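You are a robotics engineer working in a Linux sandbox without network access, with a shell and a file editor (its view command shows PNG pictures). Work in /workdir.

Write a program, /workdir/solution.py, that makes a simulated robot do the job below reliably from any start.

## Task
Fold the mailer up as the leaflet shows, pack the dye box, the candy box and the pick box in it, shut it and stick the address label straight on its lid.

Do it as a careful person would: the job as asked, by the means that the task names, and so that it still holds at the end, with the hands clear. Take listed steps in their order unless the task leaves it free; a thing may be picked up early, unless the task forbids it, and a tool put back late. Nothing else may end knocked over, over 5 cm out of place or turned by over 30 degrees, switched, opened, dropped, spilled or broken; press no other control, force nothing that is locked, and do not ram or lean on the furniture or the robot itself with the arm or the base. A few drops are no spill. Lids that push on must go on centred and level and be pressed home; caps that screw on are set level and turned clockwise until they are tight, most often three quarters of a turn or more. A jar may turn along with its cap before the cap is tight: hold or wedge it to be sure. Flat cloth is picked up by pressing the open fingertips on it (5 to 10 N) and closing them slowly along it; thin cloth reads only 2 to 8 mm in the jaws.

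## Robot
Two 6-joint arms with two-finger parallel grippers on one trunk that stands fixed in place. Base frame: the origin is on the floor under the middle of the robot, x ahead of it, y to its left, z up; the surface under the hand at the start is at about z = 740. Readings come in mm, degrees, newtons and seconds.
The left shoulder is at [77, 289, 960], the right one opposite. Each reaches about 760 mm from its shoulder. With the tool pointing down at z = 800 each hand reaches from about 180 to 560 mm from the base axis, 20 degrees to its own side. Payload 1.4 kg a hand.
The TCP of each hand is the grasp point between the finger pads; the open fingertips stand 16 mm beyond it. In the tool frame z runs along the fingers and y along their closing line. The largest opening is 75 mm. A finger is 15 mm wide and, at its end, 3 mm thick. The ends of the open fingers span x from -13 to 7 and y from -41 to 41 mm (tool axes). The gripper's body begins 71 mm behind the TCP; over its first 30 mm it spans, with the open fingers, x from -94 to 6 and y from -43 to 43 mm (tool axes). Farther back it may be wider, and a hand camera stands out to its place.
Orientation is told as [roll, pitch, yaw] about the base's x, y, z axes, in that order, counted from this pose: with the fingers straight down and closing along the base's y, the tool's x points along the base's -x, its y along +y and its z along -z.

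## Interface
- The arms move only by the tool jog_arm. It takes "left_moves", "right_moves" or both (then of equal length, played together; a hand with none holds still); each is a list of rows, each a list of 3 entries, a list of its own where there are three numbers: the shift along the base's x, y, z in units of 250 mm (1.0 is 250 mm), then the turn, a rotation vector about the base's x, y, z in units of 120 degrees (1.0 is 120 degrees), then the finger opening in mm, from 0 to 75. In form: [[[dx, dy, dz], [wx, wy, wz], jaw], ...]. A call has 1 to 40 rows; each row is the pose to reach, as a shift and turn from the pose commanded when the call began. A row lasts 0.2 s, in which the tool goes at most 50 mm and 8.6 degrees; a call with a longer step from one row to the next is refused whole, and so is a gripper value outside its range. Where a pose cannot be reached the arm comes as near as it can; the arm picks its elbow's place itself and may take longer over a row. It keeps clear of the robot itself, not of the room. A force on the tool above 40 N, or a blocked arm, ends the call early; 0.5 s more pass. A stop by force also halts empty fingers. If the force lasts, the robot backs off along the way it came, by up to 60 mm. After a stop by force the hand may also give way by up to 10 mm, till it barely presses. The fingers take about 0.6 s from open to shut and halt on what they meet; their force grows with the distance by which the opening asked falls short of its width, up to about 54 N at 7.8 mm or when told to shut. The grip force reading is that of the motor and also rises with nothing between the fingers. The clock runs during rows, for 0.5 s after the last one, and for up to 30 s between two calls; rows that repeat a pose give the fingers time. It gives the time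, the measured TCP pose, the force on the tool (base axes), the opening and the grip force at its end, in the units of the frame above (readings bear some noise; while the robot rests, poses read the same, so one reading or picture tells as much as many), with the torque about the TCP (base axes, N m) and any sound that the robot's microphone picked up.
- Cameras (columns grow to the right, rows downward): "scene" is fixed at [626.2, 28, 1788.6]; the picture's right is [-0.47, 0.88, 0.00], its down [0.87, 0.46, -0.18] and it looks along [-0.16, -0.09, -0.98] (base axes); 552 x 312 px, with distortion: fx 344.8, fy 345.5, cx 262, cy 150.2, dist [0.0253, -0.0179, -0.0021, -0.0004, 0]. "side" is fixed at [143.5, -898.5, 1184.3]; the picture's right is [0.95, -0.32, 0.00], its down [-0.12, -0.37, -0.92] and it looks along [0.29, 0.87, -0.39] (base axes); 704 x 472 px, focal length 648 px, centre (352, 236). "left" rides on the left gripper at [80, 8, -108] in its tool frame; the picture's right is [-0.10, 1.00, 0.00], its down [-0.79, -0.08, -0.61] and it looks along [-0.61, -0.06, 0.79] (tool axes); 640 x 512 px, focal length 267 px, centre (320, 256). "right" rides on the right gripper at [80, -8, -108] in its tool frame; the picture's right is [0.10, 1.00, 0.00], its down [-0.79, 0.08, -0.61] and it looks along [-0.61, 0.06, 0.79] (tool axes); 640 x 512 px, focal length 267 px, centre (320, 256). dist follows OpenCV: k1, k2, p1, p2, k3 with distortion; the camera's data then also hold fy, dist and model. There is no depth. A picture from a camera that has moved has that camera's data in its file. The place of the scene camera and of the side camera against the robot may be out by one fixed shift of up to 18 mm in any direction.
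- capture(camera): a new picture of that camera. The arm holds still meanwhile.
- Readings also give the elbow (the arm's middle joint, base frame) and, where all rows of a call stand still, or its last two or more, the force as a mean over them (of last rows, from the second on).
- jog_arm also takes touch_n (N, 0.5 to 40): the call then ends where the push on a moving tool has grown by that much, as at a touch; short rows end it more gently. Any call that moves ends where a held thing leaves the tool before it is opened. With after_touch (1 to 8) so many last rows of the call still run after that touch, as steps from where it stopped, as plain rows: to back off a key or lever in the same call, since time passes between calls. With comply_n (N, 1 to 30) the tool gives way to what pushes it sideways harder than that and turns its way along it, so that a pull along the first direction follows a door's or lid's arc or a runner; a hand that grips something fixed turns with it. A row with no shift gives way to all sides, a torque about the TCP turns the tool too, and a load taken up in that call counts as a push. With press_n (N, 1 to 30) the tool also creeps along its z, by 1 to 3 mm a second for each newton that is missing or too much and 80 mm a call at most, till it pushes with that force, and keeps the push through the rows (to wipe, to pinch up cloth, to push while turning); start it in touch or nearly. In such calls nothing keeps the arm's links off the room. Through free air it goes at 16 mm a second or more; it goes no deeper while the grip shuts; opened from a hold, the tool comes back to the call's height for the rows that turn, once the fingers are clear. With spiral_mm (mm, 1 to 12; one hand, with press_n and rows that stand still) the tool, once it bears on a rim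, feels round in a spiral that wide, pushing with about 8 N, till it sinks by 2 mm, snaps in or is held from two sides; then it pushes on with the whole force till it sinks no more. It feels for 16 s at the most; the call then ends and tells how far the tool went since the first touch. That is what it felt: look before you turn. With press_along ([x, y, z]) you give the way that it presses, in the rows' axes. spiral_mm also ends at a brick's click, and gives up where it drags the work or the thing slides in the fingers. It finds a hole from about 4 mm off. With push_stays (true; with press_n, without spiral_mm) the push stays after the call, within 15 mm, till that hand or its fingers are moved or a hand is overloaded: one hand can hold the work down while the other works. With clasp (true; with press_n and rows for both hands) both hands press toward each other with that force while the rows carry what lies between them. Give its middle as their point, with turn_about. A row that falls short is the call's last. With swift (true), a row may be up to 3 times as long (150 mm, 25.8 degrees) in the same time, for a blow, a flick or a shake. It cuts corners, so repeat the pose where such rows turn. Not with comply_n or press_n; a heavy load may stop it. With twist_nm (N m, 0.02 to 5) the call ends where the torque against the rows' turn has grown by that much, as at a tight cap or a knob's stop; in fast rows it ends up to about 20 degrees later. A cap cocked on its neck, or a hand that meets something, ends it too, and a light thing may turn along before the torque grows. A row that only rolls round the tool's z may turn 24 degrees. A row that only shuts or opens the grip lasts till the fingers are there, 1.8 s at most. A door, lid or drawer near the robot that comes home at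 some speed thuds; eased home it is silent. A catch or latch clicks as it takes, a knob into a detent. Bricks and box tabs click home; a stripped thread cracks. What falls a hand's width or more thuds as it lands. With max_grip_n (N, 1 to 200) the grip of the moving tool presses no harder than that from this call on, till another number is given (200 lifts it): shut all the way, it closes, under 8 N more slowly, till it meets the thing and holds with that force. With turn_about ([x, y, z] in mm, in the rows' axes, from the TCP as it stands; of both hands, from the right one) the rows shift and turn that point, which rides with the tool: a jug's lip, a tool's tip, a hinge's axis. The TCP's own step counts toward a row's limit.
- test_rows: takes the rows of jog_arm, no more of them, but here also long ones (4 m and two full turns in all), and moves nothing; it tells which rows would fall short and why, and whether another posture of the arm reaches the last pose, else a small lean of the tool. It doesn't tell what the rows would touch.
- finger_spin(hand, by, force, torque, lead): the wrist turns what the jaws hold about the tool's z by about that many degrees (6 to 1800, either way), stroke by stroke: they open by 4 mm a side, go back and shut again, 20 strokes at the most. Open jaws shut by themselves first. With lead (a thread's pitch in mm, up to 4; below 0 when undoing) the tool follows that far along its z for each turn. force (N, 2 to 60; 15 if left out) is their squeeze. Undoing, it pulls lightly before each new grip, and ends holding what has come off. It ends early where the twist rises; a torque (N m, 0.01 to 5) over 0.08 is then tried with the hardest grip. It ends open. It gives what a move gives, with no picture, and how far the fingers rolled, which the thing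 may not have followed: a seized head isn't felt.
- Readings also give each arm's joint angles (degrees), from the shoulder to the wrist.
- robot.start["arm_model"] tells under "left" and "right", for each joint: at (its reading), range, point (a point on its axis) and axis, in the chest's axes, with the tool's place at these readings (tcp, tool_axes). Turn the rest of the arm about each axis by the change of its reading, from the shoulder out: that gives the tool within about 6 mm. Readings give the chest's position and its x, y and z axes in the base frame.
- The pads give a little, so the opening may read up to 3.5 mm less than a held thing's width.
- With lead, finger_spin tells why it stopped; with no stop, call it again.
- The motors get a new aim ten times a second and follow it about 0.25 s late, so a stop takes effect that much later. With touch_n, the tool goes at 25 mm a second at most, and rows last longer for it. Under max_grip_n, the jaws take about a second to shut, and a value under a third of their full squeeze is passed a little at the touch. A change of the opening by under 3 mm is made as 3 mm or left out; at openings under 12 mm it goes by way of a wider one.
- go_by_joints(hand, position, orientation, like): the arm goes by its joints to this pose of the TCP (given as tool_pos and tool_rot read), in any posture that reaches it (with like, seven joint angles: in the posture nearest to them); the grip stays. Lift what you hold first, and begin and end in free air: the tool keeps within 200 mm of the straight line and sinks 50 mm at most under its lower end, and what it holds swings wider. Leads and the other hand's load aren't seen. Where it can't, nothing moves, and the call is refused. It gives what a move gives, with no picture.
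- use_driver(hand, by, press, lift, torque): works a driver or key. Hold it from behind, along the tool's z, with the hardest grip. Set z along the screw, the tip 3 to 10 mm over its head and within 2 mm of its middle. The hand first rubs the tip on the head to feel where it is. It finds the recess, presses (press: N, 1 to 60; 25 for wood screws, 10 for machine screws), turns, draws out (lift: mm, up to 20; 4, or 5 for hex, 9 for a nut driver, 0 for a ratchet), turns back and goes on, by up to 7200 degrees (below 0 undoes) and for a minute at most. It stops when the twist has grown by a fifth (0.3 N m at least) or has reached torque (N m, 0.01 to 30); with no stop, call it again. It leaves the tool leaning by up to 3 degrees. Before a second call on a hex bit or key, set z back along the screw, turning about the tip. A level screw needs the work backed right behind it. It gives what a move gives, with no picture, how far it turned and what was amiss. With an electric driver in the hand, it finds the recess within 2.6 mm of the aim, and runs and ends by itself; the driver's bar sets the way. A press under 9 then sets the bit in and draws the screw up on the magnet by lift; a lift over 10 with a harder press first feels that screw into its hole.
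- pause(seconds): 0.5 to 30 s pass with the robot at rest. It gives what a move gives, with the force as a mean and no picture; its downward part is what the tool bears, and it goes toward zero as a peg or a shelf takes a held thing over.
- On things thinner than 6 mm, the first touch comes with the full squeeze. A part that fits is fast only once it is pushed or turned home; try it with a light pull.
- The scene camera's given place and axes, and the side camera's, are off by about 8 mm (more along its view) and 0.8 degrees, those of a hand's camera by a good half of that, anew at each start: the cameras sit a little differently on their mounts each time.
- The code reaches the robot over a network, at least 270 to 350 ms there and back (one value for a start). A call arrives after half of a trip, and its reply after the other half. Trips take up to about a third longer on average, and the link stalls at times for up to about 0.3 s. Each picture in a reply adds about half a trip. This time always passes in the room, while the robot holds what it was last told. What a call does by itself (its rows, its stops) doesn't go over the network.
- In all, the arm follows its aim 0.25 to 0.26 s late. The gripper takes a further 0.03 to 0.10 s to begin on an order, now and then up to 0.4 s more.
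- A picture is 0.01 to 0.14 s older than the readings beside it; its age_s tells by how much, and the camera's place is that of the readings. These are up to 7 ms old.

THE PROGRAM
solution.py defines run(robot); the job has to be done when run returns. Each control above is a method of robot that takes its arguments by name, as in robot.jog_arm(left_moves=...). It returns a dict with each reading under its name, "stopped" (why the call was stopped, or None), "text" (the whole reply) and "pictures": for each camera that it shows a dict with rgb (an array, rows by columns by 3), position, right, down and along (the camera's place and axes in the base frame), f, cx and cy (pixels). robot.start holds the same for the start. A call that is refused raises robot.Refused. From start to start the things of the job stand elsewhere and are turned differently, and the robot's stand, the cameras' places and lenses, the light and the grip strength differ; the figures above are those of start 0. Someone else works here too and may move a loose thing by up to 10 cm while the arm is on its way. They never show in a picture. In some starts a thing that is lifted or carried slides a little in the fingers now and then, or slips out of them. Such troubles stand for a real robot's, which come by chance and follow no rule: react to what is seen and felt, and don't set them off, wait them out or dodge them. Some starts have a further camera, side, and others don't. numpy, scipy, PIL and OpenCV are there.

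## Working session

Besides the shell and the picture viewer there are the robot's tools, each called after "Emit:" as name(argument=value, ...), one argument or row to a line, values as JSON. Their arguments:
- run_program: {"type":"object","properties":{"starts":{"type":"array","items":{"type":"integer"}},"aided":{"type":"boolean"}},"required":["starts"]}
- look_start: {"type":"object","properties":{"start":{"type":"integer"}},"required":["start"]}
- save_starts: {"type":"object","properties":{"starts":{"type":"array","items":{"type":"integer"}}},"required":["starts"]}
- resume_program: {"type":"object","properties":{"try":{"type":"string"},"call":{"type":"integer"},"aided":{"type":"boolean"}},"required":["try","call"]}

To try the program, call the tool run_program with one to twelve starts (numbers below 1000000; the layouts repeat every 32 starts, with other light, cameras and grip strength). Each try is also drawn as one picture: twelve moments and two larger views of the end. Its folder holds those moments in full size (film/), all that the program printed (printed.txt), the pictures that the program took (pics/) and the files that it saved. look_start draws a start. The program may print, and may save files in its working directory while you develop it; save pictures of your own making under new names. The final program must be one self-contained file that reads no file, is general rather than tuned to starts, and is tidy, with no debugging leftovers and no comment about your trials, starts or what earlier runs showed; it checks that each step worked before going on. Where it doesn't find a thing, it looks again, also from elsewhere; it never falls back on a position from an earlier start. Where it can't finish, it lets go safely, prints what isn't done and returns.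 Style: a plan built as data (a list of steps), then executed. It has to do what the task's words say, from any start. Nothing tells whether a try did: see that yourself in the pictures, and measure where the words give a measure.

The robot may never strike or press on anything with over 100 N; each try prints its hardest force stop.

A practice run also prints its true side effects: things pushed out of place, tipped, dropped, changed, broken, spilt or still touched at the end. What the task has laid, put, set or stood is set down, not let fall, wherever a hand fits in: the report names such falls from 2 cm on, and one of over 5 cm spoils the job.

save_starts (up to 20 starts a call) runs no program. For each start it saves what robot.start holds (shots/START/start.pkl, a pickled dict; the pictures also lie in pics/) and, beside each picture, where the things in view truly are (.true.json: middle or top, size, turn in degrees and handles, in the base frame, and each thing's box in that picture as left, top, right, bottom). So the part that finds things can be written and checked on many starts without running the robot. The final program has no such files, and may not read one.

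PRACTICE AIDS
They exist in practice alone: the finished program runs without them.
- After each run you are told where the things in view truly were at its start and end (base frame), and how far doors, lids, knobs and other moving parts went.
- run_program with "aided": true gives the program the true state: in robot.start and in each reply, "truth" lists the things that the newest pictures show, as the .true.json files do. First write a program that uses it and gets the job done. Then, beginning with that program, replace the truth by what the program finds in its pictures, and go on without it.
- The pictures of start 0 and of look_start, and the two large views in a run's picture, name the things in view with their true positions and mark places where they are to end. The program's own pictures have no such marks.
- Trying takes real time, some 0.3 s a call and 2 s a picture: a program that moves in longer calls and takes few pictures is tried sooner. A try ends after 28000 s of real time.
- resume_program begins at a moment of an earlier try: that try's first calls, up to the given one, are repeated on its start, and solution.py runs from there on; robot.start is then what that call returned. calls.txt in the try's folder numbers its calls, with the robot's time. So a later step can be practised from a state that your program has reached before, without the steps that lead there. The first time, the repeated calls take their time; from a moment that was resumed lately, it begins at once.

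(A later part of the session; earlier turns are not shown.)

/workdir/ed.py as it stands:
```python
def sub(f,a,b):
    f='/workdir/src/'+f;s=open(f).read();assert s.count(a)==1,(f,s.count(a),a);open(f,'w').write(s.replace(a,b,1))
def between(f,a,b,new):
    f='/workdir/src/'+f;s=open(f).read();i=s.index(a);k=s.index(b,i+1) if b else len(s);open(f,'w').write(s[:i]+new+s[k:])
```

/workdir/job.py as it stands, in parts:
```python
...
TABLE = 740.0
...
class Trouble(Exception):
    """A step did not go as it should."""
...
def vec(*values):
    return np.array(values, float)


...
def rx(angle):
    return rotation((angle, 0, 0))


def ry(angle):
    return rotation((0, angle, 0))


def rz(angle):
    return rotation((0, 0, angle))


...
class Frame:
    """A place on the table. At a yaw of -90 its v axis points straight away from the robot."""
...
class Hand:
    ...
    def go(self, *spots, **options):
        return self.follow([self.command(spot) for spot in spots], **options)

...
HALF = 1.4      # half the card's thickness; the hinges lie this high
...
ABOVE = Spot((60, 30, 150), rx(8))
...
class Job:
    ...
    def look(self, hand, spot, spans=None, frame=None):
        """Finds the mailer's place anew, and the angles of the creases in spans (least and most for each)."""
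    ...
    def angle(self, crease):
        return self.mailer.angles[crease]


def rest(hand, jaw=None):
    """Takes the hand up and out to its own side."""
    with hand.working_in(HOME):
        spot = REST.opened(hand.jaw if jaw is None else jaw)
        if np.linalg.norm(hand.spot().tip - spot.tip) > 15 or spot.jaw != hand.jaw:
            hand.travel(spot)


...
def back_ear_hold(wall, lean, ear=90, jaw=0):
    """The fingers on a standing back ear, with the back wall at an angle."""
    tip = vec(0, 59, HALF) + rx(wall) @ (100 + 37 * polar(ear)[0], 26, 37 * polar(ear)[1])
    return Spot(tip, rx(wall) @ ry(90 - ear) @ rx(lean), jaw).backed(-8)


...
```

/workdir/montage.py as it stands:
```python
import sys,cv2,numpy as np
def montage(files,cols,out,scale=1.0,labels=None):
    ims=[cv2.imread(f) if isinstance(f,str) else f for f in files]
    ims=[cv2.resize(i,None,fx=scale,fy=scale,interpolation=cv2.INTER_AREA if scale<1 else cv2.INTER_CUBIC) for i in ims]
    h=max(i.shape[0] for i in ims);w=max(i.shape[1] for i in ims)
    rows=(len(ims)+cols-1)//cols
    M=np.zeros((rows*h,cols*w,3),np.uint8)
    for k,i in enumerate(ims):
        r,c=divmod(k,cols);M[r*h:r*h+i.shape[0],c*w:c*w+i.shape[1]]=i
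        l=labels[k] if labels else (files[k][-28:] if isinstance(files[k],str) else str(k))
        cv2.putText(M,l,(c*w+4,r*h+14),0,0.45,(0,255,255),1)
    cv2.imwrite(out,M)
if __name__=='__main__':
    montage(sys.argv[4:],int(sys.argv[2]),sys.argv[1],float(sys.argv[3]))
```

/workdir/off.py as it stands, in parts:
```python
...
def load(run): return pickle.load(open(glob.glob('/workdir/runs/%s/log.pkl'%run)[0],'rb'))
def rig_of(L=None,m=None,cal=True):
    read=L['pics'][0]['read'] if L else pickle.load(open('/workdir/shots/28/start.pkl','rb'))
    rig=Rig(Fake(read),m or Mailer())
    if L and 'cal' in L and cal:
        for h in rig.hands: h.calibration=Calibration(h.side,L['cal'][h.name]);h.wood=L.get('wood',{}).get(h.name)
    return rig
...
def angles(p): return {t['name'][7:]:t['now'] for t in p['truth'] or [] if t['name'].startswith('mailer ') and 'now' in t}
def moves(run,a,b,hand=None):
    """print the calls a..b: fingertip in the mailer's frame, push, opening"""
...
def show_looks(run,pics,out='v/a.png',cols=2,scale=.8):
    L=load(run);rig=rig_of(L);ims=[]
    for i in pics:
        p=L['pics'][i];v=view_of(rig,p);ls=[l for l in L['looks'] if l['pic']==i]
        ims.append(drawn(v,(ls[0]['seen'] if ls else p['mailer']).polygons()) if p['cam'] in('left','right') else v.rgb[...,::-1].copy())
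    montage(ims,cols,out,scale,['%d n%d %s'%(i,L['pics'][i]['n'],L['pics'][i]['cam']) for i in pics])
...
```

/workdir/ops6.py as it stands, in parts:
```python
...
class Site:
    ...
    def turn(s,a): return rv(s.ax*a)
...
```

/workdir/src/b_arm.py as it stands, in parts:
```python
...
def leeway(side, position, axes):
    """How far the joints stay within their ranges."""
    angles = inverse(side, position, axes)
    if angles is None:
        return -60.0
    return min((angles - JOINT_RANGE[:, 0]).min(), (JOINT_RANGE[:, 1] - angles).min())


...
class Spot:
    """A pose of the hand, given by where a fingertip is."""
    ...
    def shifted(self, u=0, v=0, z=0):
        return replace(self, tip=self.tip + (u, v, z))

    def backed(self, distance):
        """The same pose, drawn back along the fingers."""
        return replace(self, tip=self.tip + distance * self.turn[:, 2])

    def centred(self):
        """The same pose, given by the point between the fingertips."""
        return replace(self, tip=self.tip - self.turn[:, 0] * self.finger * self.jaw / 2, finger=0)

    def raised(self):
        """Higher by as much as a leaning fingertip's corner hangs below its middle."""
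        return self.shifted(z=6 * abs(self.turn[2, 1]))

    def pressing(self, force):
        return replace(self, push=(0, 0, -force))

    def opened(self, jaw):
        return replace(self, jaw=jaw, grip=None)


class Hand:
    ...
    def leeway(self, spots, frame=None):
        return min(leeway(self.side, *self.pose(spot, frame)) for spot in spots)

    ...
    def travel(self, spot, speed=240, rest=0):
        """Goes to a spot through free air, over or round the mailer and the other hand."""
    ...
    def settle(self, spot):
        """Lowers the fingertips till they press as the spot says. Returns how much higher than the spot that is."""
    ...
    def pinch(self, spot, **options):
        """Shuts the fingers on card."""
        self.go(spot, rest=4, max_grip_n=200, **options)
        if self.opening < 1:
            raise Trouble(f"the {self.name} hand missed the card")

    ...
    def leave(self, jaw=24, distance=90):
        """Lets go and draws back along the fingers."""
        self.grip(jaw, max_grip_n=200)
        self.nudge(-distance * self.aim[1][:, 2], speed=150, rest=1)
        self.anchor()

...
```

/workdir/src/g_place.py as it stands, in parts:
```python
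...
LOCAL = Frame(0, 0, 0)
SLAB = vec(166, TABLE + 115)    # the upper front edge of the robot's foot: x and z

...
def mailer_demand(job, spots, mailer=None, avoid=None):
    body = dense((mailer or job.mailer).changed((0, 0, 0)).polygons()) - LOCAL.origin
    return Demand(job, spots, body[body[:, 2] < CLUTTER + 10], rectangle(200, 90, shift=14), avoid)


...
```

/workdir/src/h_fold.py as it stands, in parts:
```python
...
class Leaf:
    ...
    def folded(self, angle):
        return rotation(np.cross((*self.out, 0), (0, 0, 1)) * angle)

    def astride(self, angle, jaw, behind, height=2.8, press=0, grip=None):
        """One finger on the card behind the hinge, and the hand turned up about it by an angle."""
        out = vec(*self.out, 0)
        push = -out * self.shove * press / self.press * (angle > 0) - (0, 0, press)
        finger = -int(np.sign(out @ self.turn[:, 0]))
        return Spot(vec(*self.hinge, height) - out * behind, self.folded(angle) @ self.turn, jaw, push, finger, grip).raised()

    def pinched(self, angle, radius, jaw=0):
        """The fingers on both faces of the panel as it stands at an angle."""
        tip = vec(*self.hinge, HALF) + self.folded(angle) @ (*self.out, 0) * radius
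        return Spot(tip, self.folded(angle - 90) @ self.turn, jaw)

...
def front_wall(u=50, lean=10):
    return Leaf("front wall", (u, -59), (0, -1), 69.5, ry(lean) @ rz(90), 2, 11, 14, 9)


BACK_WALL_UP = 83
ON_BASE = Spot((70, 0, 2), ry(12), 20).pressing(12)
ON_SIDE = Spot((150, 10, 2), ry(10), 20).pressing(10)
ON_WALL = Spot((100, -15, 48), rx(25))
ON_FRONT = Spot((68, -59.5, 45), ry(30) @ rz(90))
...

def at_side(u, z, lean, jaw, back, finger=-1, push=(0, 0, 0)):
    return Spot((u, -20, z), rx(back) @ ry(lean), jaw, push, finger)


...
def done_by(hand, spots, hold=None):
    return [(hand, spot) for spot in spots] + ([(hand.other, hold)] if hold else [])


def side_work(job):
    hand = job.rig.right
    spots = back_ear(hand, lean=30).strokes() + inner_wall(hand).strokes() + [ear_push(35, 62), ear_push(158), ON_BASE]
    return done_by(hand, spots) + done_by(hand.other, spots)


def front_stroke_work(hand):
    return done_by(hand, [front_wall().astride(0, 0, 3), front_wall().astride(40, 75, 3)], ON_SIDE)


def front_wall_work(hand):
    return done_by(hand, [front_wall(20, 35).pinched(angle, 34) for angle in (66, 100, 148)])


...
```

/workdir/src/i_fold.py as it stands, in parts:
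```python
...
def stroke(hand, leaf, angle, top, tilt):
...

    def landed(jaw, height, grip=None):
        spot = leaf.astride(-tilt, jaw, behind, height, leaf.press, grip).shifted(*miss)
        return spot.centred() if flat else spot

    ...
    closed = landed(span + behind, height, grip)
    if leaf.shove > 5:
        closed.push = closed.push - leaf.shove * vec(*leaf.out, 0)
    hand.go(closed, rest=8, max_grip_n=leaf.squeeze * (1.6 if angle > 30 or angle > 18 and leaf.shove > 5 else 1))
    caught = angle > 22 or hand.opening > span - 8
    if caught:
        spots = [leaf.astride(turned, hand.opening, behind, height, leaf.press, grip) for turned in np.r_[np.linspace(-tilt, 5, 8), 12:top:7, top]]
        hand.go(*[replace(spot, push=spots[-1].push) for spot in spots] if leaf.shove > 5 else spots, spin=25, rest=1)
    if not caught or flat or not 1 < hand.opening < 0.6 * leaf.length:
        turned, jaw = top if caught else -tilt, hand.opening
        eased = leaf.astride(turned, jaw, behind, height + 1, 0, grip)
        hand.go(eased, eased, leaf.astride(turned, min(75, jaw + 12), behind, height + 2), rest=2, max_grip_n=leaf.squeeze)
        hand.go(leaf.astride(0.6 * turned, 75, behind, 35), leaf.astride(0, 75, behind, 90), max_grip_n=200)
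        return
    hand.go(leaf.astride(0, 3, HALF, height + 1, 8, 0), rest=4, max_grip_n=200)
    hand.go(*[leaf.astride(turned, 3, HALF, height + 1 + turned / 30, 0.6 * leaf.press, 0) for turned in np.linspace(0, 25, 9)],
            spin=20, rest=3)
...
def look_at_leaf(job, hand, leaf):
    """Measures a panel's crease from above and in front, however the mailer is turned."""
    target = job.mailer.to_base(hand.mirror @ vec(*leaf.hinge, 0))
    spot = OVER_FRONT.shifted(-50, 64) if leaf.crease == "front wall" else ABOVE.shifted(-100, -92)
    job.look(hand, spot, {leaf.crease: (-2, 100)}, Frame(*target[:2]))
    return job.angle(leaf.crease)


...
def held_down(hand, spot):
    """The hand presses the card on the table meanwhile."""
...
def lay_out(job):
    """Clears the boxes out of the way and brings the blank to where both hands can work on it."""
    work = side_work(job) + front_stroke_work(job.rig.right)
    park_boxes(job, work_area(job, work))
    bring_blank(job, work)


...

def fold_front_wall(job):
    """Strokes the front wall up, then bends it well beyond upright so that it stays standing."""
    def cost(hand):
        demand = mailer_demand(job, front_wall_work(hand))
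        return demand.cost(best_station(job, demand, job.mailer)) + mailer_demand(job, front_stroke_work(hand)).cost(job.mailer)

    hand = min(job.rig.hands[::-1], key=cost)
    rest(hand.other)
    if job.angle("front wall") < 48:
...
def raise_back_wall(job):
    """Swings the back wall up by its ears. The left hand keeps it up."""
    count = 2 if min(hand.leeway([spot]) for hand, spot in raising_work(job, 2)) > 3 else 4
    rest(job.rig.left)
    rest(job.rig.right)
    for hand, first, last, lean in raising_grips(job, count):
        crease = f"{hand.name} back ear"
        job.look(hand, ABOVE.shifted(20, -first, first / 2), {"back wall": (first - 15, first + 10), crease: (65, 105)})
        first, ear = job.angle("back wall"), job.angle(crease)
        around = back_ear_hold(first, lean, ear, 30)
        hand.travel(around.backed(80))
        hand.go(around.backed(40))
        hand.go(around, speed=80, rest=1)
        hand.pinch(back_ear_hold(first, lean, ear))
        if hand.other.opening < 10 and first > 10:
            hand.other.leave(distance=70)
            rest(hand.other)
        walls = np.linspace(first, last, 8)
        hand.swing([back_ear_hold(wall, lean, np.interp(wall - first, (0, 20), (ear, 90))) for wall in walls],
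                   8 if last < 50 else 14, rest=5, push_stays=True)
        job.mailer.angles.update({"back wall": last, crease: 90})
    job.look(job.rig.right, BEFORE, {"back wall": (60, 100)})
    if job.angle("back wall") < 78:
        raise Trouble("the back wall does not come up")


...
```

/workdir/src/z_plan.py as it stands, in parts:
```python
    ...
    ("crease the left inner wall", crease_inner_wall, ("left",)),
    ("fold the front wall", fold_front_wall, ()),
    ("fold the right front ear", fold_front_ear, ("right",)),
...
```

```bash
cd /workdir; cat > t.py <<'E'
from off import *
import sys
for run in sys.argv[1:]:
    L=load(run);print(run)
    ls=[l for l in L['looks'] if list(l['spans'])==['front wall']]
    for a,b in zip(ls,ls[1:]):
        n0,n1=L['pics'][a['pic']]['n'],L['pics'][b['pic']]['n']
        ms=[m for m in L['moves'] if n0<m['n']<n1 and any(w.startswith('stroke') for w in m['where'])]
        if not ms: continue
        h=L['pics'][a['pic']]['cam']
        print(' ',h[0],n0,'%.0f->%.0f'%(angles(L['pics'][a['pic']]).get('front wall',-9),angles(L['pics'][b['pic']]).get('front wall',-9)),' '.join('%.0f/j%.0f%s'%(np.linalg.norm(m['read'][h+'_contact_force']),m['read'][h+'_opening'],'!' if m['read']['stopped'] else '') for m in ms[3:10]))
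E
python3 t.py 112_start28 112_start7 112_start18 112_start25 113_start28 113_start18 113_start25 113_start26 113_start10; ls runs | grep -E "^(109|110|111)"
```

```text
112_start28
  r 246 -9->-9 13/j75 23/j75 23/j74 8/j66!
  r 265 -9->-9 12/j75 23/j75 24/j75 26/j72 14/j54 2/j67 2/j75
112_start7
  l 252 -9->-9 16/j75 20/j75 23/j75 26/j75 24/j72 19/j66 8/j74
  l 265 -9->27 4/j75 15/j75 19/j75 23/j75 22/j75 23/j72 17/j63
  l 279 27->-9 5/j75 15/j75 19/j75 23/j75 24/j75 6/j72!
112_start18
  r 237 -9->-9 9/j74 21/j74 26/j74 27/j67 18/j66 6/j75 3/j75
  r 249 -9->29 3/j75 17/j75 25/j75 21/j69 6/j64!
  r 269 29->35 3/j75 11/j75 20/j75 26/j75 27/j65 15/j56 5/j69
  r 282 35->65 2/j75 11/j75 21/j74 23/j74 21/j45 9/j3 18/j2
112_start25
  r 201 -9->-9 14/j75 23/j75 22/j70 12/j54 5/j66 2/j75
  r 212 -9->-9 3/j75 15/j75 25/j74 23/j73 14/j66 6/j74 3/j74
  r 224 -9->-9 3/j75 12/j74 22/j74 26/j74 23/j72 13/j62 5/j74
  r 237 -9->41 3/j75 14/j75 20/j75 24/j75 7/j66!
  r 257 41->65 3/j71 17/j71 27/j71 27/j71 26/j71 26/j38 15/j4
113_start28
  r 53 -0->16 12/j75 16/j75 20/j74 16/j65 14/j65 8/j74 3/j75
  r 65 16->26 3/j75 9/j75 16/j75 15/j70 13/j62 8/j74 3/j74
  r 77 26->37 4/j74 12/j74 16/j74 15/j61 17/j47 7/j59 3/j75
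  r 89 37->63 2/j71 10/j71 17/j71 8/j36 13/j3 9/j3 9/j3
113_start18
  l 58 -0->17 9/j74 13/j74 16/j74 18/j74 17/j68 16/j66 6/j75
  l 71 17->27 5/j75 11/j75 14/j75 15/j75 14/j65 17/j63 5/j75
  l 84 27->62 4/j75 8/j75 11/j75 13/j75 15/j58 6/j22! 16/j3
113_start25
  r 52 -0->0 10/j75 18/j75 10/j54 4/j66 2/j75
  r 62 0->0 13/j74 19/j74 10/j54 4/j66 1/j74
  r 72 0->3 8/j75 16/j75 16/j75 14/j70 10/j54 4/j66 2/j75
  r 84 3->3 20/j75 10/j56 4/j68 2/j75
  r 93 3->3 9/j75 13/j75 11/j58 4/j70 1/j75
  r 103 3->6 11/j75 16/j75 17/j75 13/j68 11/j54 6/j66 3/j75
  r 115 6->20 4/j75 12/j75 15/j75 13/j71 12/j61 4/j72 3/j73
  r 127 20->31 4/j74 12/j74 15/j74 14/j64 28/j50 6/j63 3/j75
  r 139 31->62 1/j75 9/j75 12/j75 17/j75 23/j43 11/j3 9/j2
113_start26
  r 54 -0->0 10/j75 13/j75 13/j60 3/j72 2/j75
  r 64 0->0 11/j74 17/j74 17/j69 15/j56 7/j68 3/j75
  r 75 0->6 12/j75 17/j75 15/j68 11/j54 7/j66 3/j75
  r 86 6->6 15/j75 15/j58 2/j70 2/j75
  r 95 6->20 11/j75 15/j75 16/j68 13/j66 2/j75 2/j75
  r 106 20->29 3/j75 11/j75 17/j75 14/j70 10/j62 6/j74 3/j75
  r 118 29->63 4/j75 8/j75 14/j75 13/j44 11/j3 13/j2 8/j2
113_start10
  r 53 -0->0 7/j75 16/j75 11/j61 3/j73 2/j73
  r 63 0->0 11/j74 16/j74 10/j56 3/j69 1/j74
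  r 73 0->0 9/j74 14/j74 7/j55 4/j67 2/j75
  r 83 0->0 19/j75 9/j55 3/j67 2/j74
  r 92 0->0 11/j74 16/j74 14/j66 9/j55 6/j68 3/j74
  r 103 0->2 9/j75 15/j74 17/j74 12/j71 9/j55 1/j68 3/j74
  r 115 2->1 23/j74 23/j74 12/j54 3/j66 2/j75
  r 125 1->4 10/j74 16/j74 21/j74 15/j74 10/j54 9/j66 2/j75
  r 137 4->4 18/j74 18/j74 13/j60 3/j72 1/j75
109_start18
109_start25
109_start28
109_start7
110_start25
111_start28
```

```bash
cd /workdir; cat dry.py; cat > t.py <<'E'
from off import *
def tipped(angle, lean, ear=90, jaw=0):
    hold, hinge = back_ear_hold(-angle / 6, lean, ear, jaw), vec(0, -59, HALF)
    return replace(hold, tip=hinge + rx(angle) @ (hold.tip - hinge), turn=rx(angle) @ hold.turn)
rig=rig_of()
for x in (330,360,390,420,450):
  for y in (-60,0,60):
    fr=Frame(x,y);h=rig.right
    print(x,y,[ (lean,[round(h.leeway([tipped(a,lean)],fr)) for a in (0,35,70,85)]) for lean in (-20,-10,0,10)], 'hold',[round(rig.left.leeway([Spot((30,-75,2),rx(b)@ry(o)@rz(z))],fr)) for b,o,z in ((15,25,90),(15,10,90),(15,20,45),(5,20,60))])
E
python3 t.py
```

```text
"""dry run with an ideal robot: reach, clearances, call counts (development only)"""
from off import *
import io,contextlib
class Ideal:
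    class Refused(Exception): pass
    def __init__(s,read): s.start=s.r={k:v for k,v in read.items() if k not in('pictures','truth')};s.r['time']=0;s.n=0;s.job=None;s.log=[];s.width=2.2
    def put(s,h,p,R,jaw):
        s.r=dict(s.r);s.r[h+'_tool_pos']=list(p);s.r[h+'_tool_rot']=list(Rotation.from_matrix(R@LEVEL).as_euler('xyz',degrees=True));s.r[h+'_opening']=jaw;s.r['stopped']=None;s.r['heard']='click'
    def jog_arm(s,**k):
        s.n+=1
        for hand in s.job.rig.hands:
            rows=k.get(hand.name+'_moves')
            if not rows: continue
            p0,R0=hand.aim;where=[f.name for f in __import__('traceback').extract_stack() if f.filename.endswith('job.py') and f.name not in('send','call','follow','go','perform')]
            g,l=arm_solids(hand.other);other=np.vstack([*g,dense(g[-3:],30)]);card=s.job.mailer.surface();prev=(vec(0,0,0),UPRIGHT)
            for d,w,jaw in rows:
                d,W=vec(*d)*250,rotation(vec(*w)*120);p,R=p0+d,W@R0
                if np.linalg.norm(d-prev[0])>50.01 or np.linalg.norm(rotation_vector(W@prev[1].T))>8.6: s.log.append(('STEP',where[-2:],-99))
                prev=d,W;s.r['time']+=.2
                q=inverse(hand.side,p,R);pt,Rt,_=hand.calibration.true_pose(q)
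                if leeway(hand.side,p,R)<1.01: s.log.append(('reach '+hand.name[0],where[-2:],leeway(hand.side,p,R)))
                for tag,pts,lim in (('other',other,25),('clutter',s.job.rig.clutter,8),('card',card,10 if where[-1]=='travel' else -99),('slab',SLABP,8)):
                    x=gap(pts,pt,Rt,jaw) if len(pts) else 99
                    if x<lim: s.log.append((tag+' '+hand.name[0],where[-2:],x))
            if 'move_box' in where: width=s.box
            else: width=2.2
            s.put(hand.name,p,R,max(jaw,width) if jaw==0 else jaw)
        s.r['time']+=.9;return s.r
    def go_by_joints(s,**k): s.n+=1;return s.r
    def pause(s,seconds): s.r['time']+=seconds;return s.r
SLABP=corners((166,140,110),range(-450,451,25),(855,))
job.Rig.shoot=lambda s,h=None:(setattr(s.robot,'n',s.robot.n+1),V())[1]
class V:
    def hide(s,*a): pass
job.locate=lambda views,m,spans,far=False:(m.changed(),1)
_st=job.stroke
def stroke(hand,leaf,angle,top,tilt):
    _st(hand,leaf,angle,top,tilt);hand.rig.mailer.angles[leaf.crease]=18 if angle<6 else 31 if angle<22 else 60
job.stroke=stroke
job.Hand.push=lambda s:vec(0,0,-20)
_ep=job.ear_push
_mb=job.move_box
def move_box(j,hand,name,*a,**k):
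    j.rig.robot.box=BOXES[name][1]-1;return _mb(j,hand,name,*a,**k)
job.move_box=move_box
def dry(s,scenes=pickle.load(open('v/scenes.pkl','rb')),last=99):
    r=Ideal(pickle.load(open('/workdir/shots/28/start.pkl','rb')));j=Job(r);r.job=j
    b,j.boxes,j.label,j.table=copy.deepcopy(scenes[s]);j.mailer.put(b);j.rig.clutter=j.table.clutter()
    job.find_box=lambda v,name,c:j.boxes[name];job.find_label=lambda v,c:j.label
    look=job.look_at_leaf
    def look_at_leaf(j,hand,leaf):
        if 'ear' in leaf.crease and hand.other.spot().tip[2]<20 and getattr(j,'seen',None)==leaf.crease: j.mailer.angles[leaf.crease]=87
        j.seen=leaf.crease if hand.other.spot().tip[2]<20 else None
        return look(j,hand,leaf)
    job.look_at_leaf=look_at_leaf;out=[];t0=time.process_time()
    for h in j.rig.hands: rest(h)
    r.log=[]
    try:
        for i,(title,action,args) in list(enumerate(PLAN))[1:last+1]:
            action(j,*[getattr(j.rig,a,a) for a in args]);worst={}
            for tag,where,x in r.log: k=tag+' '+'/'.join(where);worst[k]=min(worst.get(k,99),x)
            r.log=[]
            if worst: out.append('  %d M%.0f,%.0f,%.0f '%(i,j.mailer.x,j.mailer.y,j.mailer.yaw)+'; '.join('%s %.0f'%kv for kv in worst.items()))
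    except Exception as e:
        import traceback;out.append('  FAILED %d %r %s'%(i,e,[f.name+':%d'%f.lineno for f in traceback.extract_tb(e.__traceback__)][1:]))
    job.look_at_leaf=look
    print('==',s,'calls',r.n,'time %.0f cpu %.0f'%(r.r['time'],time.process_time()-t0));print('\n'.join(out),flush=True);return j
if __name__=='__main__':
    for s in sys.argv[1:]: dry(int(s))
330 -60 [(-20, [9, 44, 33, 21]), (-10, [26, 56, 24, 15]), (0, [41, 47, 16, 8]), (10, [56, 37, 8, 0])] hold [45, 62, 51, 58]
330 0 [(-20, [3, 40, 42, 32]), (-10, [21, 52, 35, 26]), (0, [37, 56, 27, 21]), (10, [52, 46, 20, 10])] hold [32, 47, 38, 45]
330 60 [(-20, [-60, 36, 54, 41]), (-10, [13, 47, 46, 30]), (0, [31, 59, 36, 19]), (10, [46, 58, 26, 9])] hold [20, 33, 27, 35]
360 -60 [(-20, [-4, 41, 36, 22]), (-10, [19, 54, 27, 14]), (0, [36, 54, 18, 6]), (10, [52, 43, 10, -3])] hold [49, 65, 56, 63]
360 0 [(-20, [-60, 38, 45, 33]), (-10, [13, 51, 37, 26]), (0, [32, 62, 29, 19]), (10, [48, 52, 21, 11])] hold [36, 50, 43, 51]
360 60 [(-20, [-60, 32, 57, 43]), (-10, [-60, 45, 49, 33]), (0, [24, 58, 39, 23]), (10, [41, 62, 30, 14])] hold [25, 38, 33, 41]
390 -60 [(-20, [-60, 38, 41, 24]), (-10, [9, 52, 31, 16]), (0, [30, 60, 22, 7]), (10, [47, 49, 13, -1])] hold [53, 70, 61, 69]
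390 0 [(-20, [-60, 34, 49, 35]), (-10, [-60, 48, 40, 27]), (0, [24, 63, 32, 19]), (10, [43, 57, 23, 11])] hold [41, 55, 49, 57]
390 60 [(-20, [-60, 28, 60, 46]), (-10, [-60, 43, 51, 36]), (0, [7, 57, 42, 27]), (10, [35, 63, 34, 19])] hold [31, 42, 39, 47]
420 -60 [(-20, [-60, 34, 46, 28]), (-10, [-60, 50, 35, 19]), (0, [22, 65, 26, 10]), (10, [42, 56, 17, 2])] hold [59, 68, 67, 68]
420 0 [(-20, [-60, 30, 54, 37]), (-10, [-60, 46, 44, 29]), (0, [5, 61, 35, 21]), (10, [36, 64, 27, 14])] hold [47, 60, 55, 64]
420 60 [(-20, [-60, 23, 61, 48]), (-10, [-60, 39, 53, 39]), (0, [-60, 55, 45, 31]), (10, [20, 65, 38, 24])] hold [37, 48, 45, 54]
450 -60 [(-20, [-60, 29, 51, 32]), (-10, [-60, 46, 41, 22]), (0, [-60, 63, 31, 14]), (10, [35, 63, 22, 7])] hold [64, 66, 73, 64]
450 0 [(-20, [-60, 24, 60, 41]), (-10, [-60, 42, 49, 32]), (0, [-60, 58, 39, 24]), (10, [20, 70, 31, 17])] hold [53, 66, 61, 68]
450 60 [(-20, [-60, 11, 62, 51]), (-10, [-60, 35, 56, 43]), (0, [-60, 52, 48, 35]), (10, [-60, 66, 41, 29])] hold [44, 54, 52, 62]
```

```bash
cd /workdir; python3 - <<'E'
from ed import *
between('h_fold.py','    def astride(','    def pinched(','''    def astride(self, angle, jaw, behind, height=2.8, press=0, grip=None, shoving=True):
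        """One finger on the card behind the hinge, and the hand turned up about it by an angle."""
        out = vec(*self.out, 0)
        push = -out * self.shove * shoving * press / self.press - (0, 0, press)
        finger = -int(np.sign(out @ self.turn[:, 0]))
        return Spot(vec(*self.hinge, height) - out * behind, self.folded(angle) @ self.turn, jaw, push, finger, grip).raised()

''')
between('i_fold.py','    def landed(','    if not caught or flat','''    def landed(jaw, height, grip=None, shoving=False):
        spot = leaf.astride(-tilt, jaw, behind, height, leaf.press, grip, shoving).shifted(*miss)
        return spot.centred() if flat else spot

    if not flat:
        hand.go(landed(wide, 9).pressing(0), speed=30, rest=1)
    height = 1.8 + hand.settle(landed(wide, 1.8))
    hand.go(landed(span + behind, height, grip, not flat), rest=8, max_grip_n=leaf.squeeze * (1.6 if angle > 22 else 1))
    caught = angle > 22 or hand.opening > span - 8
    if caught:
        hand.go(*[leaf.astride(turned, hand.opening, behind, height, leaf.press, grip, turned > 0 or not flat)
                  for turned in np.r_[np.linspace(-tilt, 5, 8), 12:top:7, top]], spin=25, rest=1)
''')
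sub('h_fold.py','''def at_side(''','''def tipped_up(angle, ear=90, jaw=0):
    """The same hold, with the blank tipped up about the front wall's hinge."""
    hold, hinge = back_ear_hold(-angle / 6, 4, ear, jaw), vec(0, -59, HALF)
    return replace(hold, tip=hinge + rx(angle) @ (hold.tip - hinge), turn=rx(angle) @ hold.turn)


def at_side(''')
sub('h_fold.py','''ON_WALL = ''','''ON_FLAT_FRONT = Spot((30, -76, 2), rx(15) @ ry(22) @ rz(90)).raised().pressing(18)
ON_WALL = ''')
sub('h_fold.py','BACK_WALL_UP = 83\n','BACK_WALL_UP, TIPPED_UP = 83, 64\n')
between('h_fold.py','def front_stroke_work','def front_wall_work','''def tipping_work(hand):
    return done_by(hand, [tipped_up(0), tipped_up(TIPPED_UP)], ON_FLAT_FRONT)


def front_stroke_work(hand):
    return done_by(hand, [front_wall().astride(angle, 75, 6) for angle in (0, 40)], ON_SIDE)


''')
sub('i_fold.py','''def fold_front_wall(job):''','''def take_back_ear(hand, hold):
    """Pinches a standing back ear at a spot."""
    around = hold.opened(30)
    hand.travel(around.backed(80))
    hand.go(around.backed(40))
    hand.go(around, speed=80, rest=1)
    hand.pinch(hold)


def crease_front_wall(job):
    """One hand presses the front wall on the table while the other tips the rest of the blank up by a back ear."""
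    hand = min(job.rig.hands, key=lambda each: mailer_demand(job, tipping_work(each)).cost(job.mailer))
    crease = f"{hand.name} back ear"
    rest(hand.other)
    job.look(hand, ABOVE.shifted(20), {crease: (65, 105)})
    ear = job.angle(crease)
    take_back_ear(hand, tipped_up(0, ear))
    with held_down(hand.other, ON_FLAT_FRONT):
        hand.go(*[tipped_up(angle, ear) for angle in np.linspace(0, TIPPED_UP, 14)], speed=60, spin=25, rest=12)
        hand.go(*[tipped_up(angle, ear) for angle in np.linspace(TIPPED_UP, 30, 7)], speed=80)
    hand.go(*[tipped_up(angle, ear) for angle in np.linspace(30, 0, 7)], speed=80, rest=1)
    hand.leave()
    if look_at_leaf(job, hand, front_wall()) < 10:
        raise Trouble("the front wall stays flat")


def fold_front_wall(job):''')
sub('i_fold.py','''        around = back_ear_hold(first, lean, ear, 30)
        hand.travel(around.backed(80))
        hand.go(around.backed(40))
        hand.go(around, speed=80, rest=1)
        hand.pinch(back_ear_hold(first, lean, ear))
''','''        take_back_ear(hand, back_ear_hold(first, lean, ear))
''')
sub('i_fold.py','work = side_work(job) + front_stroke_work(job.rig.right)','work = side_work(job) + tipping_work(job.rig.right) + front_stroke_work(job.rig.right)')
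sub('z_plan.py','''    ("fold the front wall"''','''    ("crease the front wall", crease_front_wall, ()),
    ("fold the front wall"''')
sub('g_place.py','SLAB = vec(166, TABLE + 115)    # the upper front edge of the robot\'s foot: x and z','SLAB = vec(174, TABLE + 120)    # the arms keep off the robot\'s foot up to this edge: x and z')
E
cat > t.py <<'E'
from off import *
for run in ('112_start18','112_start25'):
    L=load(run)
    ns=[m['n'] for m in L['moves'] if any(w.startswith('roll_wall') for w in m['where'])]
    print(run,ns[:14]);moves(run,ns[0]-6,ns[0]+10)
    print([(i,p['n'],p['cam']) for i,p in enumerate(L['pics']) if p['n']>ns[0]-30][:8])
E
python3 build.py; python3 t.py
```

```text
112_start18 [374, 376, 377, 378, 379, 392, 394, 396]
368 746 travel:396  r tip [295.8  28.4 199.2] jaw 23.9 push [-0. -7.  1.] F [-2.  0.  0.]  
369 750 swing:460  l tip [98.5 36.5 22.3] jaw 2.0 push [-0.  1. -8.] F [-4.  1. 13.] r tip [296.8  17.2 201.6] jaw 23.9 push [-0. -0. -4.] F [-3. -0. -1.]  
370 753 travel:396  r tip [  60.8 -114.2  164.8] jaw 0.0 push [ 2. -2. 11.] F [-0. -2. -1.]  
372 756 travel:396  r tip [295.6  23.1 196.1] jaw 0.0 push [-0. -4. 10.] F [-2. -1. -1.]  
373 758 swing:460  l tip [97.1 39.9 23.1] jaw 2.0 push [ 2.  4. -7.] F [-2.  3.  7.] r tip [296.7  17.7 197.6] jaw 0.0 push [-0. -1.  6.] F [-3.  0. -2.]  
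374 760 travel:396  r tip [146.9 -65.3 168.5] jaw 0.0 push [-0.  2. -1.] F [2. 1. 1.]  
376 762 travel:396  r tip [270.  -15.2  76.4] jaw 0.0 push [ 0. -4.  7.] F [-1.  2.  0.]  
377 764 roll_wall:1661  r tip [271.1 -24.   24. ] jaw 0.0 push [-4.  3. -4.] F [-2.  1.  1.]  
378 765 roll_wall:1662  r tip [266.7 -21.5   3.7] jaw 0.0 push [-1.  1. -0.] F [-1.  1.  2.]  
379 767 roll_wall:1663  l tip [98.5 30.  24.1] jaw 2.0 push [0. 0. 0.] F [-1. -0.  5.] r tip [241.5 -21.8   5.4] jaw 0.0 push [0. 0. 0.] F [-1.  1.  1.]  stopped in row 6 (right hand): the force
381 768 nudge:402  l tip [98.4 30.2 24.7] jaw 2.0 push [ 1. -7.  9.] F [ 0. -1.  1.] r tip [242.5 -22.1   4.7] jaw 0.0 push [-0.  0.  0.] F [-0.  0.  0.]  
382 770 grip:399  l tip [98.3 30.3 25.1] jaw 18.1 push [ 1. -6.  8.] F [ 2. -2. -2.]  
383 772 nudge:402  l tip [ 91.5 -15.1  78.3] jaw 18.1 push [ 2. -6.  8.] F [ 2. -2. -1.]  
384 773 anchor:473  l tip [ 92.1 -15.4  78.2] jaw 18.1 push [-0.  1. -0.] F [-1.  2. -1.]  
[(60, 348, 'left'), (61, 353, 'right'), (62, 360, 'left'), (63, 371, 'right'), (64, 375, 'right'), (65, 380, 'scene'), (66, 393, 'right'), (67, 395, 'right')]
112_start25 [349, 351, 352, 353, 354, 355, 356, 357, 358, 359, 360, 361, 362, 363]
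343 712 travel:396  r tip [295.1  16.1 195.2] jaw 24.1 push [-1. -7. 12.] F [-3.  0. -2.]  
344 717 swing:460  l tip [99.4 36.4 24. ] jaw 2.2 push [ -1.   4. -13.] F [-5.  2. 15.] r tip [295.5   5.9 197.4] jaw 24.1 push [-0. -1.  7.] F [-2.  0. -1.]  
345 719 travel:396  l tip [98.6 39.8 23.1] jaw 2.2 push [ 1. -4. -3.] F [-5.  0. 15.] r tip [  60.7 -112.8  167.2] jaw 0.0 push [ 1. -1.  5.] F [-1. -2. -1.]  
347 722 travel:396  l tip [99.9 31.8 22.9] jaw 2.2 push [ 1. -6. -0.] F [-6.  1. 14.] r tip [293.9   7.8 199.9] jaw 0.0 push [-1. -5. -0.] F [-2. -0. -1.]  
348 724 swing:460  l tip [122.4  52.4  23.3] jaw 2.2 push [ 1.  3. -8.] F [-3. -1. 11.] r tip [294.7   2.3 201.3] jaw 0.0 push [-0. -1. -4.] F [-3.  0. -2.]  
349 727 travel:396  r tip [115.1 -75.8 169.8] jaw 0.0 push [-1.  3. -3.] F [1. 0. 0.]  
351 730 travel:396  r tip [272.5 -12.1  78. ] jaw 0.0 push [-3. -6.  2.] F [-1.  0. -1.]  
352 731 roll_wall:1661  r tip [271.7 -21.1  23.7] jaw 0.0 push [-3. -0. -0.] F [-3.  3.  0.]  
353 732 roll_wall:1662  r tip [267.3 -22.3   6.8] jaw 0.0 push [-4.  1. -4.] F [-0.  0.  2.]  
354 738 roll_wall:1663  l tip [127.3  37.4  24. ] jaw 2.3 push [-6.  3. -9.] F [ 0. 10. 10.] r tip [124.1 -21.2  70.6] jaw 59.2 push [-14.  11.  -7.] F [  0. -13.   1.]  
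355 742 roll_wall:1664  l tip [120.1  38.7  23.7] jaw 2.2 push [-2. -5. -2.] F [-3.  5.  8.] r tip [103.3 -18.6  31.9] jaw 36.7 push [ 1. -1. -2.] F [-1. -1.  2.]  
356 743 roll_wall:1666  r tip [114.1 -16.3  27.9] jaw 25.2 push [-3. -0. -4.] F [-2. -8.  6.]  
357 745 roll_wall:1666  l tip [121.9  39.2  23.5] jaw 2.2 push [-3. -5. -1.] F [-2.  5.  9.] r tip [115.1 -16.8  30.8] jaw 15.7 push [-4. -1. -4.] F [-3. -6.  3.]  
358 747 roll_wall:1667  r tip [113.7 -18.1  33.3] jaw 9.5 push [-5. -0. -3.] F [-3. -7.  2.]  
359 750 grip:399  l tip [119.7  39.4  23.2] jaw 2.2 push [-1. -7.  2.] F [-3.  5.  9.] r tip [103.4 -22.6   2.4] jaw 0.0 push [-2.  4. -8.] F [-3. -2.  2.]  
[(54, 323, 'left'), (55, 328, 'right'), (56, 335, 'left'), (57, 346, 'right'), (58, 350, 'right'), (59, 365, 'scene'), (60, 378, 'right'), (61, 380, 'right')]
```

```bash
cd /workdir; python3 - <<'E'
from off import *
show_looks('112_start18',[63,64],'v/b.png',2,1)
show_looks('112_start25',[57,58],'v/c.png',2,1)
a=np.vstack([cv2.imread('v/b.png'),cv2.imread('v/c.png')]);cv2.imwrite('v/a.png',a)
for r,ii in (('112_start18',(63,64,65)),('112_start25',(57,58,59))):
    L=load(r)
    for i in ii:
        p=L['pics'][i];t={t['name']:t for t in p['truth']};l=[l for l in L['looks'] if l['pic']==i]
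        print(r,i,t.get('mailer',{}).get('centre'),t.get('mailer',{}).get('yaw'),l and (l[0]['seen'].x,l[0]['seen'].y,l[0]['seen'].yaw),{''.join(w[0] for w in k.split()):round(v) for k,v in angles(p).items() if abs(v)>2})
print([m['read']['stopped'] for m in load('112_start18')['moves'] if m['n']==379])
E
```

```text
112_start18 63 [363.0, -41.0, 742.0] -98.0 (np.float64(360.46757722900213), np.float64(-44.03123695374911), np.float64(-99.07347579696098)) {'lbe': 91, 'lfe': 87, 'bw': 88, 'liw': 18, 'fw': 86, 'rfe': 87}
112_start18 64 [381.0, -45.0, 742.0] -95.0 (np.float64(378.69337786047475), np.float64(-49.76990070350953), np.float64(-94.2365346125712)) {'lbe': 95, 'lfe': 92, 'bw': 88, 'liw': 18, 'fw': 86, 'rfe': 87}
112_start18 65 [381.0, -44.0, 742.0] -94.0 [] {'lbe': 95, 'riw': 20, 'lfe': 92, 'bw': 88, 'liw': 18}
112_start25 57 [362.0, -45.0, 742.0] -97.0 (np.float64(362.1625718234254), np.float64(-48.63206217760529), np.float64(-96.26156246186284)) {'lbe': 92, 'lfe': 88, 'bw': 87, 'liw': 15, 'fw': 86, 'rfe': 88}
112_start25 58 [407.0, -38.0, 744.0] -84.0 (np.float64(407.7091775737739), np.float64(-41.830329217048174), np.float64(-84.09662012103531)) {'lbe': 83, 'lfe': 85, 'liw': 15, 'bw': 88, 'fw': 86, 'rfe': 88}
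112_start25 59 [404.0, -12.0, 741.0] -91.0 [] {'lbe': 94, 'riw': 23, 'rwt': 3, 'lfe': 94, 'rlw': 9, 'row': 77, 'rfe': 88, 'rbe': 88}
['stopped in row 6 (right hand): the force on the tool passed its limit at 40 N (the readings are from after the stop); the commanded pose is now the measured one']
```

View /workdir/v/a.png

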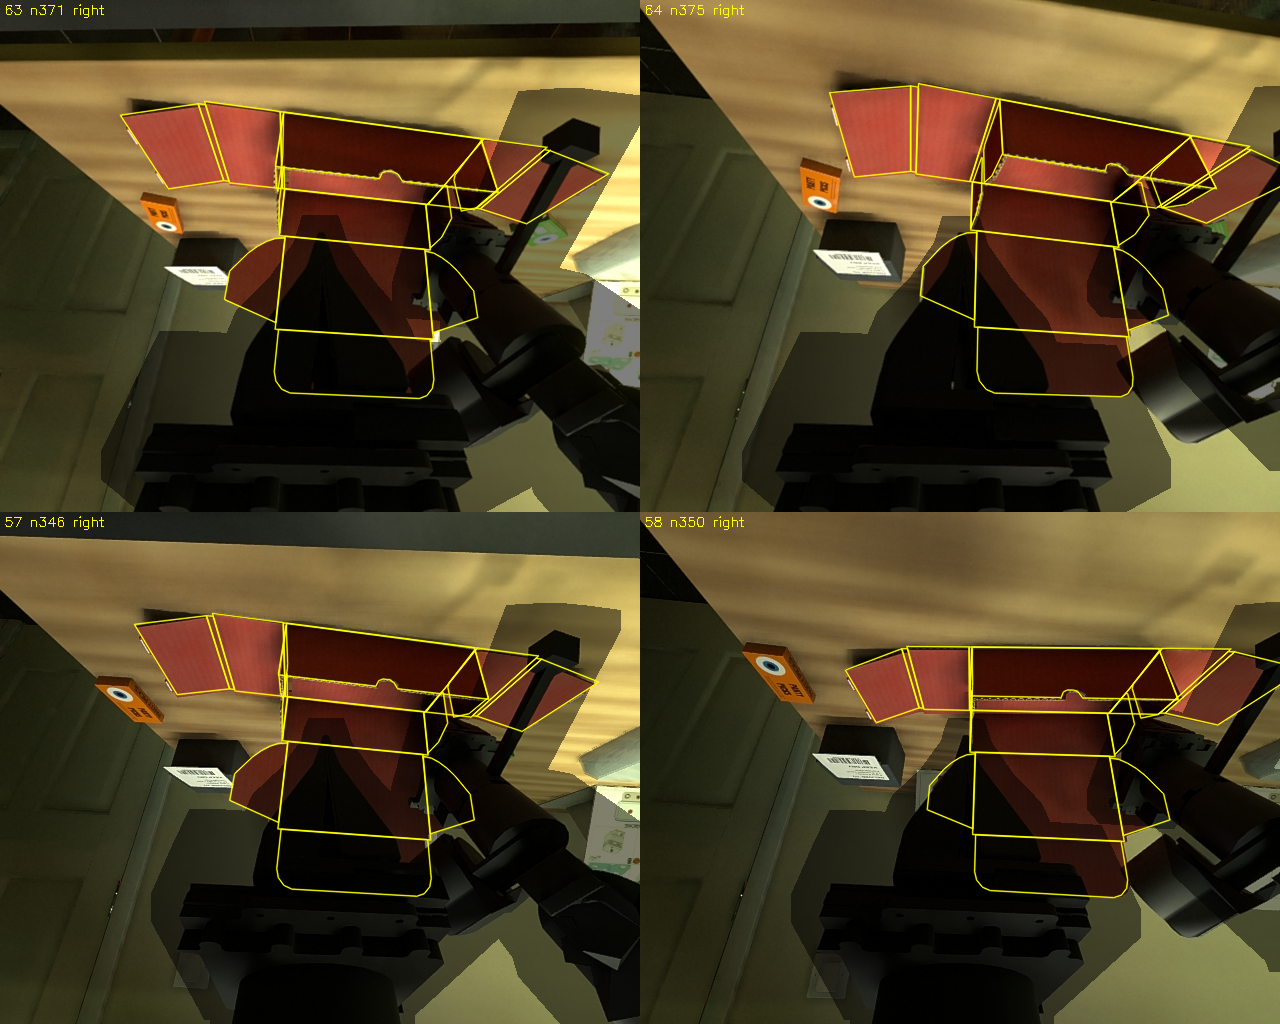

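```bash
cd /workdir; cat runs/112_start25/printed.txt | cut -c1-220; python3 - <<'E'
from off import *
for r in ('112_start18','112_start25'):
    L=load(r);print(r,[(i,p['n'],round(angles(p).get('right lid wing',-99)),round(angles(p).get('left lid wing',-99)),round(angles(p).get('lid',-99))) for i,p in enumerate(L['pics']) if i>30 and any('lid' in k for k in angles(p))])
E
```

```text
0 survey n47 t74 M 383,-59,-89 d2,-2,-1 
1 lay_out n67 t116 M 383,-59,-89 d2,-2,-1 
2 fold_back_ear n125 t231 M 383,-59,-88 d2,-2,-1 RBE=87
3 crease_inner_wall n138 t256 M 378,-61,-86 d2,-3,-0 RIW=19
4 fold_back_ear n184 t347 M 376,-57,-87 d3,-1,0 LBE=88
5 crease_inner_wall n198 t372 M 373,-57,-87 d1,-1,-0 LIW=18
Could not fold the front wall: the right hand was stopped: stopped in row 3 (right hand): the force on the tool passed its limit at 40 N (the readings are from after the stop); the commanded pose is now the measured one
   n 245 ['fold_front_wall:1575', 'raise_leaf:1463', 'stroke:1431']
   heard 255 thud
6 fold_front_wall n291 t587 M 368,-44,-97 d4,-1,-0 RFE=-24 FW=85
7 fold_front_ear n309 t634 M 368,-46,-97 d3,-2,-0 RFE=88 LFE=-24
8 fold_front_ear n325 t678 M 365,-44,-96 d3,-0,-0 LFE=88 RLW=11
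   look 55 n 328 share 0.76 BW -1/0 RBE 92/86
9 raise_back_wall n346 t719 M 362,-49,-96 d0,-4,1 RBE=90 LBE=92 BW=87
Could not roll the right wall: the right wall did not click home
   n 364 ['fold_right_wall:1697', 'roll_wall:1677']
   look 60 n 378 share 0.33 RIW 31/19
   look 60 n 378 share 0.25 RIW 42/19
   look 61 n 380 share 0.28 RIW 42/19
Could not roll the right wall: the mailer is not to be found
   n 382 ['fold_right_wall:1697', 'roll_wall:1659', 'look:1135']
FAILED 10 n 393 RuntimeError('step') []
end M 408,15,-90 d12,-8,7 RFE=88 ROW=49 LIW=15 RIW=19 RBE=88 LBE=94 LFE=94 BW=88 FW=86 RLW=9 real 1003
112_start18 [(31, 117, 0, -99, 0), (32, 119, 0, -99, 0), (33, 128, 0, -99, -99), (34, 130, 0, -99, -99), (35, 136, -99, 0, -99), (36, 141, -99, 0, -99), (37, 145, -99, -99, 0), (40, 161, -99, -99, 0), (41, 174, -99, 0, -99), (42, 188, -99, 0, -99), (43, 205, -99, 1, -99), (44, 211, 0, -99, -99), (45, 216, 0, -99, -99), (46, 220, -99, -99, 0), (57, 322, -99, 1, -99), (58, 331, -99, 1, -99), (62, 360, 1, -99, 0), (63, 371, -99, 1, 0), (64, 375, -99, 1, 0), (65, 380, -99, 1, -99)]
112_start25 [(34, 141, -99, 0, -99), (35, 153, -99, 0, -99), (36, 170, -99, 0, -99), (37, 175, 1, -99, -99), (38, 180, 0, -99, -99), (39, 184, -99, 0, -99), (51, 298, -99, 1, -99), (52, 307, -99, 1, -99), (53, 314, 11, -99, -99), (54, 323, 11, -99, -99), (56, 335, 11, -99, 0), (57, 346, -99, 1, 0), (58, 350, -99, 1, 0), (59, 365, 9, -99, -99)]
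```

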